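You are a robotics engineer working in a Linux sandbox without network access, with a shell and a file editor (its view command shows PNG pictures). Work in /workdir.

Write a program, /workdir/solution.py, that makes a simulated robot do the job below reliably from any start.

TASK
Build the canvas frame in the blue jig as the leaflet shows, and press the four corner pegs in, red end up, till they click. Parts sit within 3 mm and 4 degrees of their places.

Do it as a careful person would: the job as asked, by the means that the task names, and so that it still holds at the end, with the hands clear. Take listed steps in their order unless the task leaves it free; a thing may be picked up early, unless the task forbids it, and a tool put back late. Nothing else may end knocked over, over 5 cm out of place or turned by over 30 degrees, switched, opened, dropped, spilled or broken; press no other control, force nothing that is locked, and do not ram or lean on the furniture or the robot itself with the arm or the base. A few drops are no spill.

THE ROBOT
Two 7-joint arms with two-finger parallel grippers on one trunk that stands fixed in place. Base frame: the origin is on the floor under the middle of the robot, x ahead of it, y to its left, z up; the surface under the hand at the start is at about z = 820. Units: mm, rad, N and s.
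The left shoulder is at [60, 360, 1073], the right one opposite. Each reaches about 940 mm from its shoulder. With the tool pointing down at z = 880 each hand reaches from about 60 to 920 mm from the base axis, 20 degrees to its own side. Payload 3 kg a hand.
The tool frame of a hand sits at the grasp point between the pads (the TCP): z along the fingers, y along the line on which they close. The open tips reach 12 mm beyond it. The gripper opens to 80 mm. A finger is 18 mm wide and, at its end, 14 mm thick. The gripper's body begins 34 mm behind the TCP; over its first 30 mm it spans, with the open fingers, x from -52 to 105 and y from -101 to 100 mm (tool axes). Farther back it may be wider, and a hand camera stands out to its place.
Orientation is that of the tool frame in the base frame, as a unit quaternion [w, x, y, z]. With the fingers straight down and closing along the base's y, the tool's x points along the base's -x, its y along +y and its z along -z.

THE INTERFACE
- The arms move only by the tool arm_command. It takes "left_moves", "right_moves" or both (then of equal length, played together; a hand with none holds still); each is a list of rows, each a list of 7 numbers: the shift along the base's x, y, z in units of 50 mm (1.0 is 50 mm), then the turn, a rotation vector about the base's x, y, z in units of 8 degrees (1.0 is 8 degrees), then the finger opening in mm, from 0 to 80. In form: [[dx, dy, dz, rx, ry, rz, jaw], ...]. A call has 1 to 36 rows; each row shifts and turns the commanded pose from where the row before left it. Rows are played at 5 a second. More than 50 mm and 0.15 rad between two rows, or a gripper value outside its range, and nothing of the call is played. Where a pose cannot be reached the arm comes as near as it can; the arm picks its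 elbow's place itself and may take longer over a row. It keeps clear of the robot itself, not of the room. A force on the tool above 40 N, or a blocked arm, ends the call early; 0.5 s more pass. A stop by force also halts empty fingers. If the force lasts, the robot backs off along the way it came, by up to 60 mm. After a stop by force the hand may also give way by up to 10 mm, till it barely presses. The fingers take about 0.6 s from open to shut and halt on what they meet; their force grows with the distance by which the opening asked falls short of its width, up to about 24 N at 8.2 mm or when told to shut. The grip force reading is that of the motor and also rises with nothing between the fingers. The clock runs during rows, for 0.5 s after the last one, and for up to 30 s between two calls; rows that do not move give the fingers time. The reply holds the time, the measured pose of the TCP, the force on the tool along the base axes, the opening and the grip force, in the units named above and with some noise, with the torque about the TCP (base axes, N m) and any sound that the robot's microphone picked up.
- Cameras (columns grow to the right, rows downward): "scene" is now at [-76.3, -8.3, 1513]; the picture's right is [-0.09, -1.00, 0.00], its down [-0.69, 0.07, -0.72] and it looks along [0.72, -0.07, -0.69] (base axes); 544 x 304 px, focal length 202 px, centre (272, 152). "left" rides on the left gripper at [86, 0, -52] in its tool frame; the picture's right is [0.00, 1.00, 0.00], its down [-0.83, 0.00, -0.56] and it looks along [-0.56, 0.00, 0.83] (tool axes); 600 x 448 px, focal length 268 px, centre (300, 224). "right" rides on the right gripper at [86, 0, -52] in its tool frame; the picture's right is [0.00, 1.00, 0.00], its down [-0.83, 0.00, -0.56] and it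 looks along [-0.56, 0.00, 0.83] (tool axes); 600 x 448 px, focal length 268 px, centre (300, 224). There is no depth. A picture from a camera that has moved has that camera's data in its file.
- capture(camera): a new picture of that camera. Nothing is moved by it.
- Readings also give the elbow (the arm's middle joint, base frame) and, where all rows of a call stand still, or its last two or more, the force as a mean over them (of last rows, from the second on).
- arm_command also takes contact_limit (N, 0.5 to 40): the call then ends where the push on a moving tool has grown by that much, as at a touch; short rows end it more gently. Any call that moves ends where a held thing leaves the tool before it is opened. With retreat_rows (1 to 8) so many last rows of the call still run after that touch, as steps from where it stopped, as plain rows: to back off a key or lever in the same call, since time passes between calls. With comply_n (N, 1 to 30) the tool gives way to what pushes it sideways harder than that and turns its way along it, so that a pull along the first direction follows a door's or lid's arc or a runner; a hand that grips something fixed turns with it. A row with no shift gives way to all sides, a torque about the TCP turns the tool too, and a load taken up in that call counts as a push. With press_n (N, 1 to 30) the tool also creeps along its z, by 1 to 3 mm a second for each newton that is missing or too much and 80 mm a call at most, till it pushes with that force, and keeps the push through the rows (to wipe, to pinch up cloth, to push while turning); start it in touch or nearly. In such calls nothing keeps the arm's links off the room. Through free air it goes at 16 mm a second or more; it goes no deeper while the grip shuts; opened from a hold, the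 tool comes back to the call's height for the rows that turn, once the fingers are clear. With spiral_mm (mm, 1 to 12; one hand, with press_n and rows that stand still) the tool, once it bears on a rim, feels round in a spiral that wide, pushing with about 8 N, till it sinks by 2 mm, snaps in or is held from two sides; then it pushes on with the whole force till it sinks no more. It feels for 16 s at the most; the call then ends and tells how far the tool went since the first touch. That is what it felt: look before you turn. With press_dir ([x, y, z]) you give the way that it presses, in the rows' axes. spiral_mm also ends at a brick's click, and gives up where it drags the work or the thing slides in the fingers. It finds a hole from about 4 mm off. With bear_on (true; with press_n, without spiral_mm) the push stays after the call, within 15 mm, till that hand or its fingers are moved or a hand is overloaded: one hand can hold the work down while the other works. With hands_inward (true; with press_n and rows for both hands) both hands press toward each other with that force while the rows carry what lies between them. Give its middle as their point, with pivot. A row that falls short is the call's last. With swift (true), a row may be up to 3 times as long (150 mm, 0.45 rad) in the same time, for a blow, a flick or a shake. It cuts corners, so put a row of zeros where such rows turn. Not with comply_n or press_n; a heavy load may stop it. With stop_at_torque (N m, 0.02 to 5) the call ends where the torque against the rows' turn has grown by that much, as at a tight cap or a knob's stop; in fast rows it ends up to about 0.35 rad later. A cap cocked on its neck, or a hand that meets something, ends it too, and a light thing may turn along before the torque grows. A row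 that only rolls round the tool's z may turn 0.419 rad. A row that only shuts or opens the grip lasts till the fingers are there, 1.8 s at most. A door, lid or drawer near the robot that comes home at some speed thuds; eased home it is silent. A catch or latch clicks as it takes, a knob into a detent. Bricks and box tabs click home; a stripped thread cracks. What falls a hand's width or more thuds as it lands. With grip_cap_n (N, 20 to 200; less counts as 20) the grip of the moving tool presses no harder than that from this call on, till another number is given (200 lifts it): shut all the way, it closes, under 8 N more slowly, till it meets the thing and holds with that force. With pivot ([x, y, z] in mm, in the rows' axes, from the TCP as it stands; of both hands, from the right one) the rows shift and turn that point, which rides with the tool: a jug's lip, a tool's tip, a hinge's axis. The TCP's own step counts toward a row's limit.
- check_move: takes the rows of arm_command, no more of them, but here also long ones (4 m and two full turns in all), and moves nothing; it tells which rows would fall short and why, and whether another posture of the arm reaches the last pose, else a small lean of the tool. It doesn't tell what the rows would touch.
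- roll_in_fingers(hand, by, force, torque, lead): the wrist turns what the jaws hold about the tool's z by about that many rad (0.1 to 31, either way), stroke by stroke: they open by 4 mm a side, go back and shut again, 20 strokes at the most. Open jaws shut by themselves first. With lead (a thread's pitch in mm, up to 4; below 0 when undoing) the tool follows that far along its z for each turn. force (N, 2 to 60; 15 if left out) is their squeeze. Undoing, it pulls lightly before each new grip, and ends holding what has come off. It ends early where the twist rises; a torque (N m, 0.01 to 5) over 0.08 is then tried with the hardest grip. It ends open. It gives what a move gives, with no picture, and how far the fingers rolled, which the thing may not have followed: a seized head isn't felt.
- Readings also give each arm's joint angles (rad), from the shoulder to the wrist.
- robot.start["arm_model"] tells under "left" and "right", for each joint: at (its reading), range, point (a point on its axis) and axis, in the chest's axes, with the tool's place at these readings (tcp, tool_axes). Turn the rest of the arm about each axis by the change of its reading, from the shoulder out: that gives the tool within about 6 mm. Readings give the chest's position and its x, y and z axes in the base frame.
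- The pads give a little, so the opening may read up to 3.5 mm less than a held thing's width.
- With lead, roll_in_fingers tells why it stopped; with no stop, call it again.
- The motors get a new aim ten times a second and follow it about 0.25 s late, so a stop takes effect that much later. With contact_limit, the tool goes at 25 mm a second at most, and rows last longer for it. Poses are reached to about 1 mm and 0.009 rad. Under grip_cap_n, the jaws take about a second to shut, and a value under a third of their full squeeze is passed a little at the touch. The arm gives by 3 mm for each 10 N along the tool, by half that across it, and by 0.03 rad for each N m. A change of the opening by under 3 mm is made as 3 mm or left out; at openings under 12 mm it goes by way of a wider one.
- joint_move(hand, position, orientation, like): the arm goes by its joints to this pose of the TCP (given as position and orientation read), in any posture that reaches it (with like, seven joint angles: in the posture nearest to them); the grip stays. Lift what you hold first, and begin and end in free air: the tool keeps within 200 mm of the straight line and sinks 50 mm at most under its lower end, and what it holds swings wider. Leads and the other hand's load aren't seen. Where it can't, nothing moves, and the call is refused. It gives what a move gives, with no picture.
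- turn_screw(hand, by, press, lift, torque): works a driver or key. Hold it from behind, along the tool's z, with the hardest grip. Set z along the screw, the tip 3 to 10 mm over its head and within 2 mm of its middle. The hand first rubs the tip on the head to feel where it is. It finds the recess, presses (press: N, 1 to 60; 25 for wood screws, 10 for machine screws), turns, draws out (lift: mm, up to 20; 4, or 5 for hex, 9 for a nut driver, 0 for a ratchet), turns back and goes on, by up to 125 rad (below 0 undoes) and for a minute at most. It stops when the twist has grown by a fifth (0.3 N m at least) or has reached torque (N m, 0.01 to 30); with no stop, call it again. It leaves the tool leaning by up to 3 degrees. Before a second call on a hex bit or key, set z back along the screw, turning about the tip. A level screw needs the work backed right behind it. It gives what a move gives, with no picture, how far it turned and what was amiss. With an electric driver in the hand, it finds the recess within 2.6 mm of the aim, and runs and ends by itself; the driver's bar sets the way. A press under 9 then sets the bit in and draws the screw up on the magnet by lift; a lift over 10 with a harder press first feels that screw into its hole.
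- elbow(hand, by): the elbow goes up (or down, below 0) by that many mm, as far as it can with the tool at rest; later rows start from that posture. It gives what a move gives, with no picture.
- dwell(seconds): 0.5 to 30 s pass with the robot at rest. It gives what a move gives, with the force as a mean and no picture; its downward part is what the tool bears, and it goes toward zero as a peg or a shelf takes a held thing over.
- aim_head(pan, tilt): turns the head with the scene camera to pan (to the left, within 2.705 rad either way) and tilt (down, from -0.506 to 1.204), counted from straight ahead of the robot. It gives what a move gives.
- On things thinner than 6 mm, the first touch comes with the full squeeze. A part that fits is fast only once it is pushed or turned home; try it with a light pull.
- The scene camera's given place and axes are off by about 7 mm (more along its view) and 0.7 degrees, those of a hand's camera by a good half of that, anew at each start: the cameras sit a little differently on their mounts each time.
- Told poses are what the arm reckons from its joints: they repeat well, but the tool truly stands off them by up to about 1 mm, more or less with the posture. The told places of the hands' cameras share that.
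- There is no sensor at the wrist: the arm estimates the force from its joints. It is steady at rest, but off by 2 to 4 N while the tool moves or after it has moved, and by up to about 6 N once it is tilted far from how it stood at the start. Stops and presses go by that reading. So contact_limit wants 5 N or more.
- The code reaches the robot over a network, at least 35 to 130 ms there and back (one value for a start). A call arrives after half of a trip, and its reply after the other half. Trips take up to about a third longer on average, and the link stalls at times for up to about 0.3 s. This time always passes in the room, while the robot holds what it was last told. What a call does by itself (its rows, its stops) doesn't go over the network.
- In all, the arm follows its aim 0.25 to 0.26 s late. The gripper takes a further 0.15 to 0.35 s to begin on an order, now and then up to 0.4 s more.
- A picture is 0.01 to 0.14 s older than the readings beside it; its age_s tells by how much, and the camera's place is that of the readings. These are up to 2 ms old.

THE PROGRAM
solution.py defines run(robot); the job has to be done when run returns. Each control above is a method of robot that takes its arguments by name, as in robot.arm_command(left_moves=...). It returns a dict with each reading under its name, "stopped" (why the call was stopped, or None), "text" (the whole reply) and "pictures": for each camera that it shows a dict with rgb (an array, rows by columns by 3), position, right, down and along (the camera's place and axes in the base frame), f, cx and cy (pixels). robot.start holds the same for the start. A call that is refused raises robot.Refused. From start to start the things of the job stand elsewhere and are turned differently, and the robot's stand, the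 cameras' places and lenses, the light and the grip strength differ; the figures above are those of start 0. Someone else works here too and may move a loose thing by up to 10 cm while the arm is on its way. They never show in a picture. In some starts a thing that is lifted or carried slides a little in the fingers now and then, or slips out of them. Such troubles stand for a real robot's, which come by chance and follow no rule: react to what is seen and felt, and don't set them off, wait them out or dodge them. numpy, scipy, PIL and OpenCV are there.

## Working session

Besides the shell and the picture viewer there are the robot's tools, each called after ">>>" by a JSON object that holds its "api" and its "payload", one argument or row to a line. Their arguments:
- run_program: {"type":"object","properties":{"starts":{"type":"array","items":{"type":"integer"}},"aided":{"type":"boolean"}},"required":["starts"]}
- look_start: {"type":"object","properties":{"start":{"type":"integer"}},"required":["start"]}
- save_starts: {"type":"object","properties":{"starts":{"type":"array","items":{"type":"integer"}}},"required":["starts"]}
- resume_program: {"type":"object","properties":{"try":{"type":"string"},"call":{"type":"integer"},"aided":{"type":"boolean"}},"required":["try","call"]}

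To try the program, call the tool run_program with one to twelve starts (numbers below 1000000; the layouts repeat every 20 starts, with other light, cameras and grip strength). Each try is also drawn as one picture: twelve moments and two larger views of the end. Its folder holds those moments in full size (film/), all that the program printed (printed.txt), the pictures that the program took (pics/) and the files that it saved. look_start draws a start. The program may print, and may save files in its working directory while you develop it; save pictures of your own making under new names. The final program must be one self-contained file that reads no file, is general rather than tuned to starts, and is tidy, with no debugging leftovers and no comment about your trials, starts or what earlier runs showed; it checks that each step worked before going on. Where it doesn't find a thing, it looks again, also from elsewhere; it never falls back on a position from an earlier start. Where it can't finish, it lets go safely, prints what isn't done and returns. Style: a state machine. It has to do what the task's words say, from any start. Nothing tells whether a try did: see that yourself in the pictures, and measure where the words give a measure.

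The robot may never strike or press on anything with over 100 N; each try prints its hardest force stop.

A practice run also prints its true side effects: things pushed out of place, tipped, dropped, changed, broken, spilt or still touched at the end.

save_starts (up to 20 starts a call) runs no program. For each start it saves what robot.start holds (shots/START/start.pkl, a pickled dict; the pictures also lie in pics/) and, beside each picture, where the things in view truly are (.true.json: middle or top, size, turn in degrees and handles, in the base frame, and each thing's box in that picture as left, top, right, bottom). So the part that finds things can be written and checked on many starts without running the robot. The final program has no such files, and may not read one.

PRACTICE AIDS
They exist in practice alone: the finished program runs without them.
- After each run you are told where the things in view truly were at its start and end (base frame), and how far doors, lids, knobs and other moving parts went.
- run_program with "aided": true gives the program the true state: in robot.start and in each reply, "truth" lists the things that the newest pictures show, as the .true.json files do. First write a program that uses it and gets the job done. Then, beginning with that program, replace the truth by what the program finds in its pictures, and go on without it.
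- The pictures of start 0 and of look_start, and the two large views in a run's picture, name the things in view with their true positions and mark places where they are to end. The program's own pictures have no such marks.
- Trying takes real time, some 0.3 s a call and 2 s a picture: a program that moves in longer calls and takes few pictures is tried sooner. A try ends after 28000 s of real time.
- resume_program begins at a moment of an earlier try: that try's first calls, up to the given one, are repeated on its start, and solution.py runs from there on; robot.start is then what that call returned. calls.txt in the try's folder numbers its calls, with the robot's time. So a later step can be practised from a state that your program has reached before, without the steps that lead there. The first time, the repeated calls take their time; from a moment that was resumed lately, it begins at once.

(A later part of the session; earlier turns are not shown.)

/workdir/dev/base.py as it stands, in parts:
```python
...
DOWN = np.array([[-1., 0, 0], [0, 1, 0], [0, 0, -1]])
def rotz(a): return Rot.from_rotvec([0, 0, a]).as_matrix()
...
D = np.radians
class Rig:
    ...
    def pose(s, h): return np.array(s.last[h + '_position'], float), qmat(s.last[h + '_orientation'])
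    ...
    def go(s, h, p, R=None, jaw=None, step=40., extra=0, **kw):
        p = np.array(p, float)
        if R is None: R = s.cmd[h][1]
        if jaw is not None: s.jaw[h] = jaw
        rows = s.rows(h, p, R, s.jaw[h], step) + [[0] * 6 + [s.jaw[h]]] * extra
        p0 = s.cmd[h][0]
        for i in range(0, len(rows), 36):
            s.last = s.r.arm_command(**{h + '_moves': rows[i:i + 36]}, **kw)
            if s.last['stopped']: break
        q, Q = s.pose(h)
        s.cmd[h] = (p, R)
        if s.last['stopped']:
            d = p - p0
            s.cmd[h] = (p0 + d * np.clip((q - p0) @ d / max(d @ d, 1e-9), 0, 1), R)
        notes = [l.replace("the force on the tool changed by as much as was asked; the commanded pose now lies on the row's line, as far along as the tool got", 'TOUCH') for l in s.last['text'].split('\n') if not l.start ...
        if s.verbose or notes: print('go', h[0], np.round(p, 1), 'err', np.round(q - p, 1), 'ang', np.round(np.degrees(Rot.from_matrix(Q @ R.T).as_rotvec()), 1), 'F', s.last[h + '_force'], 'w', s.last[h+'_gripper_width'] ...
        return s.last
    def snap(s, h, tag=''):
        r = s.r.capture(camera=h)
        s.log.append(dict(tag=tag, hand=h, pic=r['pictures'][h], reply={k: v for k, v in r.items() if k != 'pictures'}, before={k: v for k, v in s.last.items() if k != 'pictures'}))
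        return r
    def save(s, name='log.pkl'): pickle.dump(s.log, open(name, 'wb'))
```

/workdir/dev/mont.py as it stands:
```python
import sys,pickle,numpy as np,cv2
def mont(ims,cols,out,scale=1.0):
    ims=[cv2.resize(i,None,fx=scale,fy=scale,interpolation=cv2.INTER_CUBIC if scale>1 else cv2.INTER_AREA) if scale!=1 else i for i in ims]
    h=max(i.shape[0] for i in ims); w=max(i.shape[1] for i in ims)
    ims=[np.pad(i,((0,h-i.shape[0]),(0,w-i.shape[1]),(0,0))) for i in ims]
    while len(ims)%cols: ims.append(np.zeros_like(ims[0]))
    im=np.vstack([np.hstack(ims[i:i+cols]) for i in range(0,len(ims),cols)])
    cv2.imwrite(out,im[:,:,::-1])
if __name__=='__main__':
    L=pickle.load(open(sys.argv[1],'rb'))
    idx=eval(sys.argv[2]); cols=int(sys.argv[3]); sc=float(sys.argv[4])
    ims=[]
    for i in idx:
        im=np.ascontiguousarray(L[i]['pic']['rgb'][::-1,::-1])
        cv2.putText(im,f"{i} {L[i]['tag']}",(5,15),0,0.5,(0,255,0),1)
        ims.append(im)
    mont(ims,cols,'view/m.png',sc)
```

```bash
cd /workdir; for s in 0 1 2 3 5 6; do echo "=== $s"; grep -n -E "MOVED|unseen|left the tool|heard|stopped" runs/006_start$s/printed.txt | cut -c1-260; done; python3 - <<'EOF'
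import re
for s in (0,1,2,3,5,6):
    cur=None;prev=None
    for l in open(f'runs/006_start{s}/printed.txt'):
        if re.match(r'(long|short|brace|peg) ',l): cur=l.strip(); prev=None
        m=re.match(r'\s+(gripped|lifted|carried|over) \(array\(\[(.*?)\]\), (\S+), (\d+)\) w (\S+)',l)
        if m:
            v=[float(x) for x in m[2].split(',')]+[float(m[3]),float(m[4])]
            if prev and max(abs(a-b) for a,b in zip(v,prev))>1.9: print(s,cur,m[1],prev,'->',v,m[5])
            prev=v
EOF
grep -v "stops so far" runs/006_start3/printed.txt | sed -n '/^brace/,$p' | head -30 | cut -c1-220
```

```text
=== 0
26:go r [ 621. -240.  930.] err [-0.7  0.  -0.4] ang [ 0.1 -0.1  0.1] F [-1.3, 0.4, -0.1] w 0.0 t 86.1 stopped in row 2 (right hand): the held thing left the tool; the commanded pose is now the measured one
=== 1
=== 2
=== 3
41:go l [651.  89. 874.] err [-0.4 -0.6  0.2] ang [0.1 0.  0.1] F [1.4, 0.3, 2.1] w 10.6 t 123.4 stops so far: 1, the hardest at 40 N stopped in row 1 (left hand): the force on the tool passed its limit at 40 N (the readings are from after the stop); the comma
=== 5
=== 6
0 short (0, -190) lifted [-0.2, -1.0, -6.9, 0.0, 0.0] -> [0.7, -4.0, -74.6, -2.0, 0.0] 0.0
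0 short (0, -190) carried [0.7, -4.0, -74.6, -2.0, 0.0] -> [1.0, -299.1, -74.7, -2.0, 0.0] 0.0
0 short (0, -190) over [1.0, -299.1, -74.7, -2.0, 0.0] -> [0.8, -298.1, -30.5, -2.0, 0.0] 0.0
0 peg (80, 189) carried [0.4, -1.1, -11.9, -90.0, 1.0] -> [-0.8, -1.1, -13.2, -117.0, 0.0] 10.8
3 peg (80, 189) lifted [0.4, -0.4, -14.2, -90.0, 1.0] -> [0.4, 0.0, -69.9, -90.0, 0.0] 0.0
5 long (-78, 268) over [0.3, -50.2, -13.6, -90.0, 0.0] -> [0.2, -51.6, -15.6, -90.0, 0.0] 73.1
6 peg (80, 345) carried [0.2, 0.0, -14.4, -90.0, 1.0] -> [-0.8, -0.5, -14.2, -62.0, 1.0] 10.8
brace (0, -265)
     gripped (array([-0.3,  0.2, -7.6]), 0.0, 0) w 25.3 t 66.6
     lifted (array([-0.5,  0.5, -6.8]), 0.0, 0) w 25.3 t 67.7
     carried (array([-0.8,  0.7, -7.5]), 0.0, 0) w 25.3 t 69.7
     over (array([ 0.2,  0.2, -8.1]), 0.0, 0) w 25.3 t 70.8
     down (array([-0.4,  0.8, -7.6]), 0.0, 0) w 25.3 t 73.2
     placed (array([  0.,   2., 866.]), 0.0, 21)
short (0, -190)
     gripped (array([ 0.4,  0.2, -7.3]), 0.0, 0) w 31.2 t 83.0
     lifted (array([-0.5,  0.3, -7. ]), 0.0, 0) w 31.2 t 84.1
     carried (array([ 0. ,  0.9, -7.3]), 0.0, 0) w 31.2 t 86.4
     over (array([-0.1,  0.6, -6.7]), 0.0, 0) w 31.2 t 87.4
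  correct [   0.   -2. -878.]
     down (array([-0.1, -0.1, -6.3]), 0.0, 1) w 31.2 t 89.8
     placed (array([  0.,  -1., 866.]), 0.0, 16)
short (0, -340)
     gripped (array([ 0.1, -0.1, -7.3]), 0.0, 0) w 31.2 t 101.2
     lifted (array([ 0.7,  0.5, -7.5]), 0.0, 0) w 31.2 t 102.4
     carried (array([-0.2,  0.4, -7.4]), 0.0, 0) w 31.2 t 105.0
     over (array([-0.1,  0.4, -6.7]), 0.0, 0) w 31.2 t 106.8
  correct [   0.   -2. -879.]
     down (array([-0.5,  0.6, -7.2]), 0.0, 1) w 31.2 t 109.3
     placed (array([  0.,   0., 866.]), 0.0, 3)
peg (80, 189)
     gripped (array([  0.4,  -0.4, -14.2]), -90.0, 1) w 10.6 t 123.4
     lifted (array([  0.4,   0. , -69.9]), -90.0, 0) w 0.0 t 125.0
     carried None w 0.0 t 127.4
     over None w 0.0 t 129.1
     placed (array([154., 292., 860.]), -90.0, 0)
peg (80, 241)
```

```bash
cd /workdir; sed -n '40,46p' runs/006_start3/printed.txt | cut -c1-520; grep -n "long (-78" -A8 runs/006_start5/printed.txt | cut -c1-150; python3 - <<'EOF'
import pickle,numpy as np,cv2,sys
sys.path.insert(0,'dev')
from mont import mont
L=pickle.load(open('runs/006_start5/log.pkl','rb'))
print([(i,l['tag']) for i,l in enumerate(L)][:60])
ims=[]
for i in (2,7,8,16,23,24,32,45,48):
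    im=np.ascontiguousarray(L[i]['pic']['rgb'][::-1,::-1]); cv2.putText(im,f"{i} {L[i]['tag']}",(5,15),0,0.5,(0,255,0),1); ims.append(im)
mont(ims,3,'view/m.png')
EOF
```

```text
peg (80, 189)
go l [651.  89. 874.] err [-0.4 -0.6  0.2] ang [0.1 0.  0.1] F [1.4, 0.3, 2.1] w 10.6 t 123.4 stops so far: 1, the hardest at 40 N stopped in row 1 (left hand): the force on the tool passed its limit at 40 N (the readings are from after the stop); the commanded pose is now the measured one
     gripped (array([  0.4,  -0.4, -14.2]), -90.0, 1) w 10.6 t 123.4
go l [651.  89. 930.] err [-0.4 -1.  -0.1] ang [0.1 0.  0.1] F [-0.2, 0.0, -1.8] w 0.0 t 125.0 stops so far: 1, the hardest at 40 N
     lifted (array([  0.4,   0. , -69.9]), -90.0, 0) w 0.0 t 125.0
go l [ 497. -204.  930.] err [-0.2 -1.2 -0.5] ang [ 0.3 -0.1  0.1] F [2.6, -0.1, 0.1] w 0.0 t 127.4 stops so far: 1, the hardest at 40 N
     carried None w 0.0 t 127.4
10:long (-78, 268)
11-     gripped (array([  0.1, -50.6, -13.9]), -90.0, 0) w 73.1 t 41.3
12-     lifted (array([ -0.1, -50.8, -14.5]), -90.0, 0) w 73.1 t 42.4
13-     carried (array([  0.3, -50.2, -13.6]), -90.0, 0) w 73.1 t 44.5
14-     over (array([  0.2, -51.6, -15.6]), -90.0, 0) w 73.1 t 45.5
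15-  correct [   0.    2. -878.]
16-     down (array([ -0.3, -51.1, -13.8]), -90.0, 0) w 73.1 t 48.7
17-     placed (array([  0.,   0., 861.]), -90.0, 0)
18-brace (0, -265)
[(0, 'survey'), (1, 'survey'), (2, 'pre'), (3, 'pre'), (4, 'pre'), (5, 'gripped'), (6, 'lifted'), (7, 'carried'), (8, 'over'), (9, 'down'), (10, 'after'), (11, 'pre'), (12, 'pre'), (13, 'pre'), (14, 'gripped'), (15, 'lifted'), (16, 'carried'), (17, 'over'), (18, 'down'), (19, 'after'), (20, 'pre'), (21, 'pre'), (22, 'pre'), (23, 'gripped'), (24, 'lifted'), (25, 'carried'), (26, 'over'), (27, 'down'), (28, 'after'), (29, 'pre'), (30, 'pre'), (31, 'pre'), (32, 'gripped'), (33, 'lifted'), (34, 'carried'), (35, 'over'), (36, 'down'), (37, 'after'), (38, 'pre'), (39, 'pre'), (40, 'pre'), (41, 'gripped'), (42, 'lifted'), (43, 'carried'), (44, 'over'), (45, 'down'), (46, 'after'), (47, 'pre'), (48, 'pre'), (49, 'pre'), (50, 'gripped'), (51, 'lifted'), (52, 'carried'), (53, 'over'), (54, 'down'), (55, 'after'), (56, 'pre'), (57, 'pre'), (58, 'pre'), (59, 'gripped')]
```

View /workdir/view/m.png

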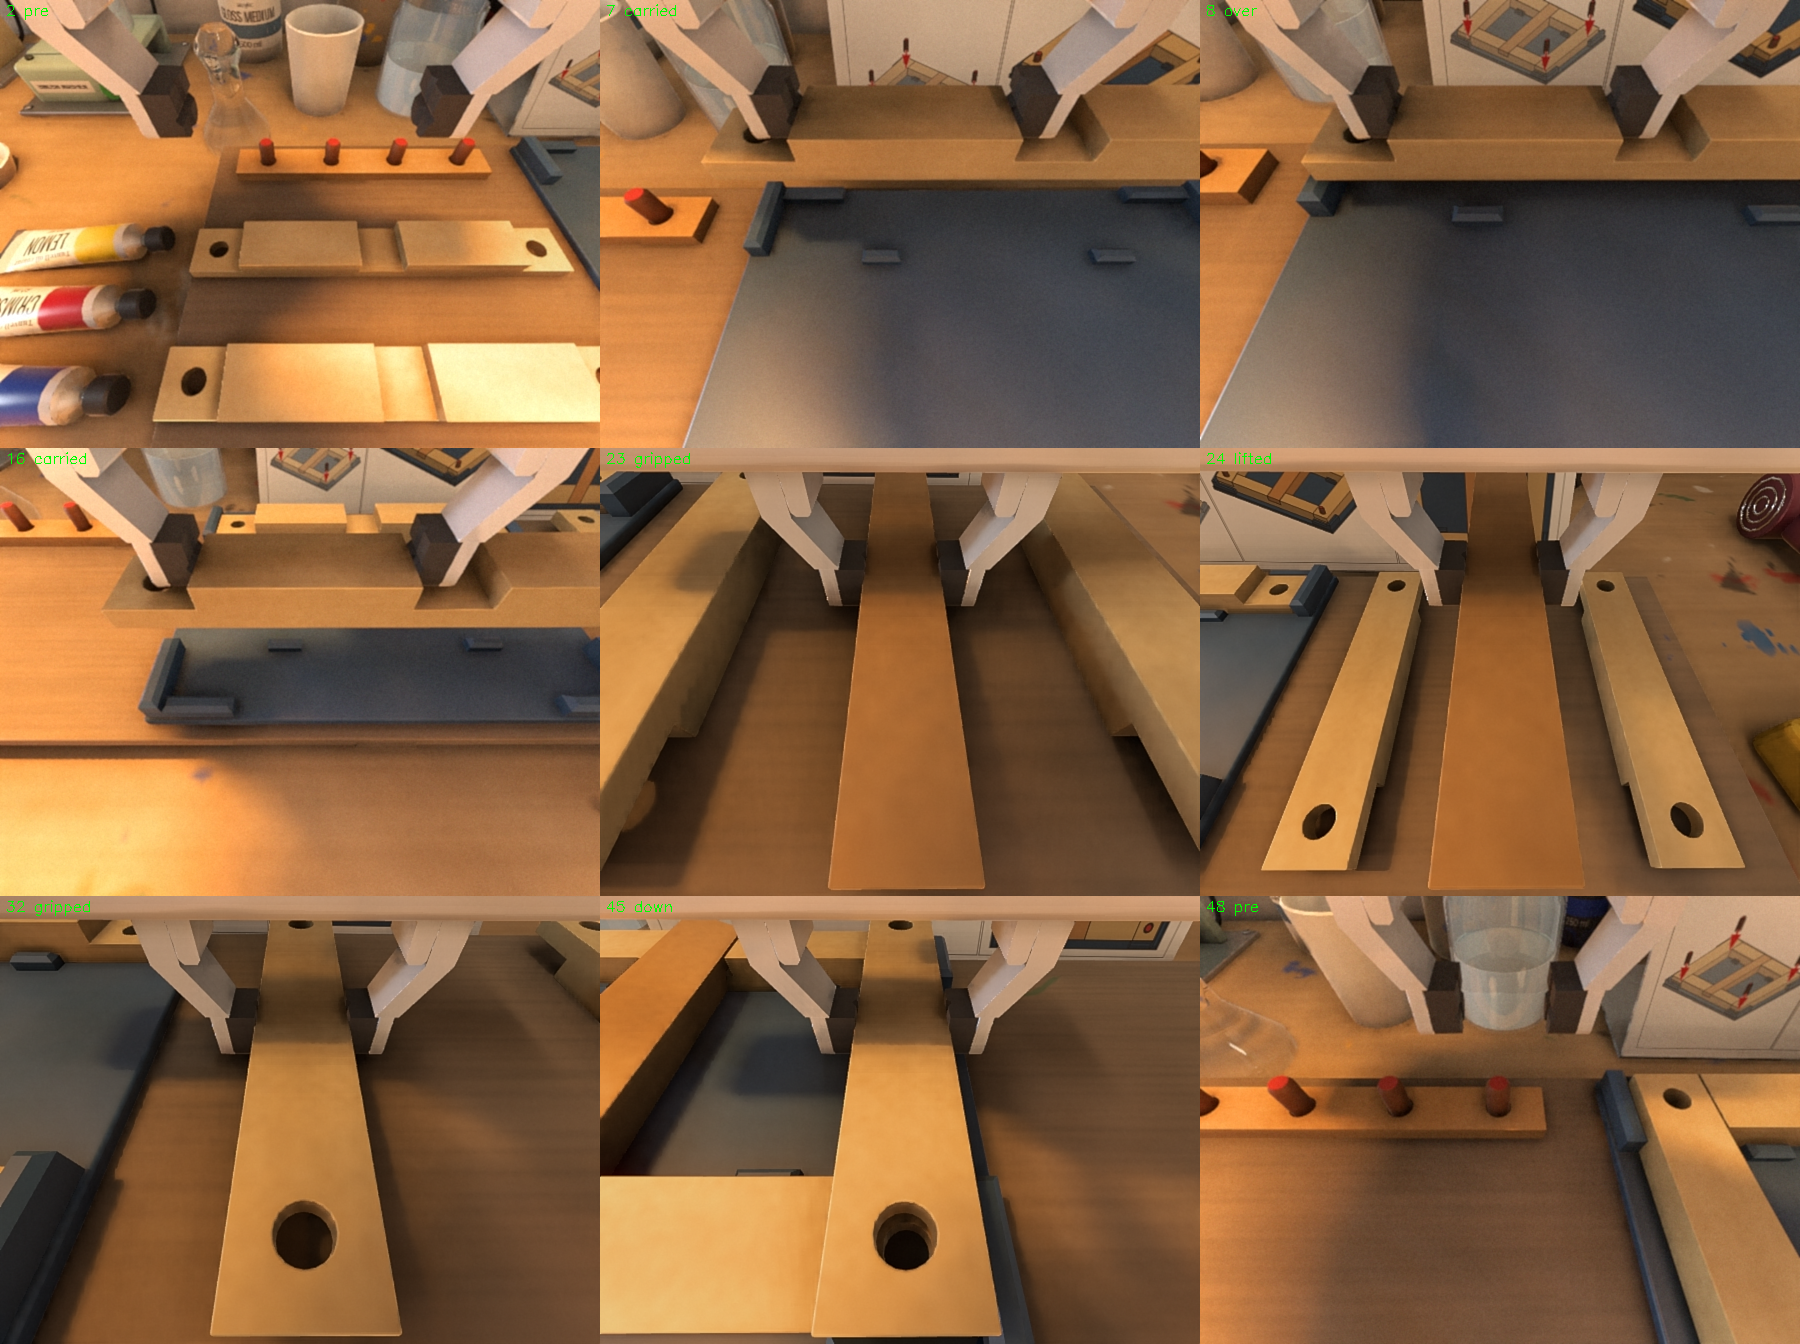

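```bash
cd /workdir; python3 - <<'EOF'
import pickle
L=pickle.load(open('runs/006_start5/log.pkl','rb'))
for i in (6,7,8): print([t['centre'] for t in L[i]['before']['truth'] if 'long' in t['name']],[t['centre'] for t in L[i]['reply']['truth'] if 'long' in t['name']])
EOF
cat > dev/e5.py <<'EOF'
SH = {'left': np.array([60, 360.]), 'right': np.array([60, -360.])}
OUT = open('out.txt', 'w')
def print(*a): OUT.write(' '.join(map(str, a)) + '\n'); OUT.flush()
def run(robot):
    g = Rig(robot); g.verbose = False
    J = [t for t in robot.start['truth'] if t['name'] == 'squaring jig'][0]['centre']
    J = np.array([J[0], J[1], 0.])
    def find(r, name, near):
        c = [t for t in r['truth'] if name in t['name']]
        if not c: return None
        t = min(c, key=lambda t: np.linalg.norm(np.array(t['centre'])[:2] - near[:2]))
        return np.array(t['centre']), t['yaw'], t['tilt']
    def park(h): g.go(h, [g.cmd[h][0][0], g.cmd[h][0][1], max(g.cmd[h][0][2], 1000)]); g.go(h, [430, 470 * (1 if h == 'left' else -1), 1020], DOWN)
    def inhand(h, name, tag):
        r = g.last; p = g.pose(h)[0]; f = find(r, name, p - (0, 50 if 'long' in name else 0, 0))
        print('    ', tag, None if f is None else (np.round(f[0] - p, 1), f[1], f[2]), 'w', g.last[h + '_gripper_width'], 't', g.last['time'])
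    def show(r): print('    ALL', [(t['name'][:6], (np.array(t['centre']) - J).astype(int).tolist(), int(t['yaw']), t['tilt']) for t in r['truth'] if any(w in t['name'] for w in ('bar', 'brace', 'peg', 'jig'))])
    park('right')
    cur = None
    jobs = [('long', (-3, 268), (74, 0), 'left'), ('long', (-78, 268), (-74, 0), 'left'), ('brace', (0, -265), (0, 0), 'right'), ('short', (0, -190), (0, 104), 'right'), ('short', (0, -340), (0, -104), 'right'),
            ('peg', (80, 189), (-74, -104), 'left'), ('peg', (80, 241), (74, 104), 'left'), ('peg', (80, 293), (-74, 104), 'left'), ('peg', (80, 345), (74, -104), 'left')]
    for name, src, dst, h in jobs:
        if cur and cur != h: park(cur)
        cur = h
        off = np.array([0, 50.45 if name == 'long' else 0, 0]); y0 = -90 if name in ('long', 'peg') else 0
        s = J + (src[0], src[1], 0); d = J + (dst[0], dst[1], 0) + off
        if np.linalg.norm(d[:2] - SH[h]) > 803: d = J + (0, 50, 0)
        w = {'long': 80, 'peg': 22}.get(name, 55); dz = {'long': 13.5, 'peg': 14}.get(name, 7)
        print(name, src); R = DOWN
        for z in (960, 895, 895):
            g.go(h, np.r_[(s + R @ DOWN @ off)[:2], z], R, w); f = find(g.snap(h, 'pre') if z == 960 else g.last, name, s)
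            if f is None: print('  unseen'); continue
            if np.linalg.norm(f[0][:2] - s[:2]) > 2: print('  MOVED', name, s - J, '->', f[0] - J, f[1], f[2], 'hand z', z, 't', g.last['time']); show(g.last)
            elif z == 895: s = f[0]; break
            s = f[0]; R = rotz(D((f[1] - y0 + 90) % 180 - 90)) @ DOWN if name != 'peg' else DOWN
        if f is None: continue
        p = s + R @ DOWN @ off + (0, 0, dz); p[2] = f[0][2] + dz
        g.go(h, p, R, step=8, contact_limit=10); g.go(h, g.cmd[h][0], R, 0, extra=2, grip_cap_n=200)
        inhand(h, name, 'gripped')
        zc = p[2] + (34 if name != 'peg' else 40)
        g.go(h, np.r_[p[:2], zc], R, step=15); inhand(h, name, 'lifted')
        if g.last[h + '_gripper_width'] > 5:
            g.go(h, np.r_[d[:2], zc], DOWN, step=20); inhand(h, name, 'carried')
        seat = (861 if name != 'peg' else 872) + dz
        if g.last[h + '_gripper_width'] > 5:
            g.go(h, np.r_[d[:2], seat + 17], DOWN); inhand(h, name, 'over')
        if g.last[h + '_gripper_width'] > 5:
            g.go(h, np.r_[d[:2], seat - 8], DOWN, step=3, contact_limit=8); inhand(h, name, 'down')
        else:
            g.go(h, g.cmd[h][0] + (0, 0, 70), DOWN, 80, extra=8); print('  LOST'); show(g.snap(h, 'lost'))
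        g.go(h, g.cmd[h][0], DOWN, {'long': 80, 'peg': 30}.get(name, 45), extra=2)
        g.go(h, np.r_[d[:2], 960], DOWN)
    g.go(cur, J + (-40, 100, 1060), DOWN); show(g.snap(cur, 'end')); park(cur)
    g.save()
EOF
cat dev/base.py dev/e5.py | sed "s/if s.verbose or notes:/notes = [n[:110] for n in notes if ('TOUCH' not in n or 'heard' in n) and 'stops so far' not in n]\n        if s.verbose or notes:/" > solution.py
```

```text
[[543.0, 118.0, 855.0], [618.0, 118.0, 917.0]] [[543.0, 118.0, 855.0], [617.0, 118.0, 917.0]]
[[543.0, 118.0, 855.0], [694.0, -151.0, 917.0]] [[543.0, 118.0, 855.0], [694.0, -152.0, 917.0]]
[[543.0, 118.0, 855.0], [695.0, -151.0, 880.0]] [[543.0, 118.0, 855.0], [695.0, -151.0, 879.0]]
```

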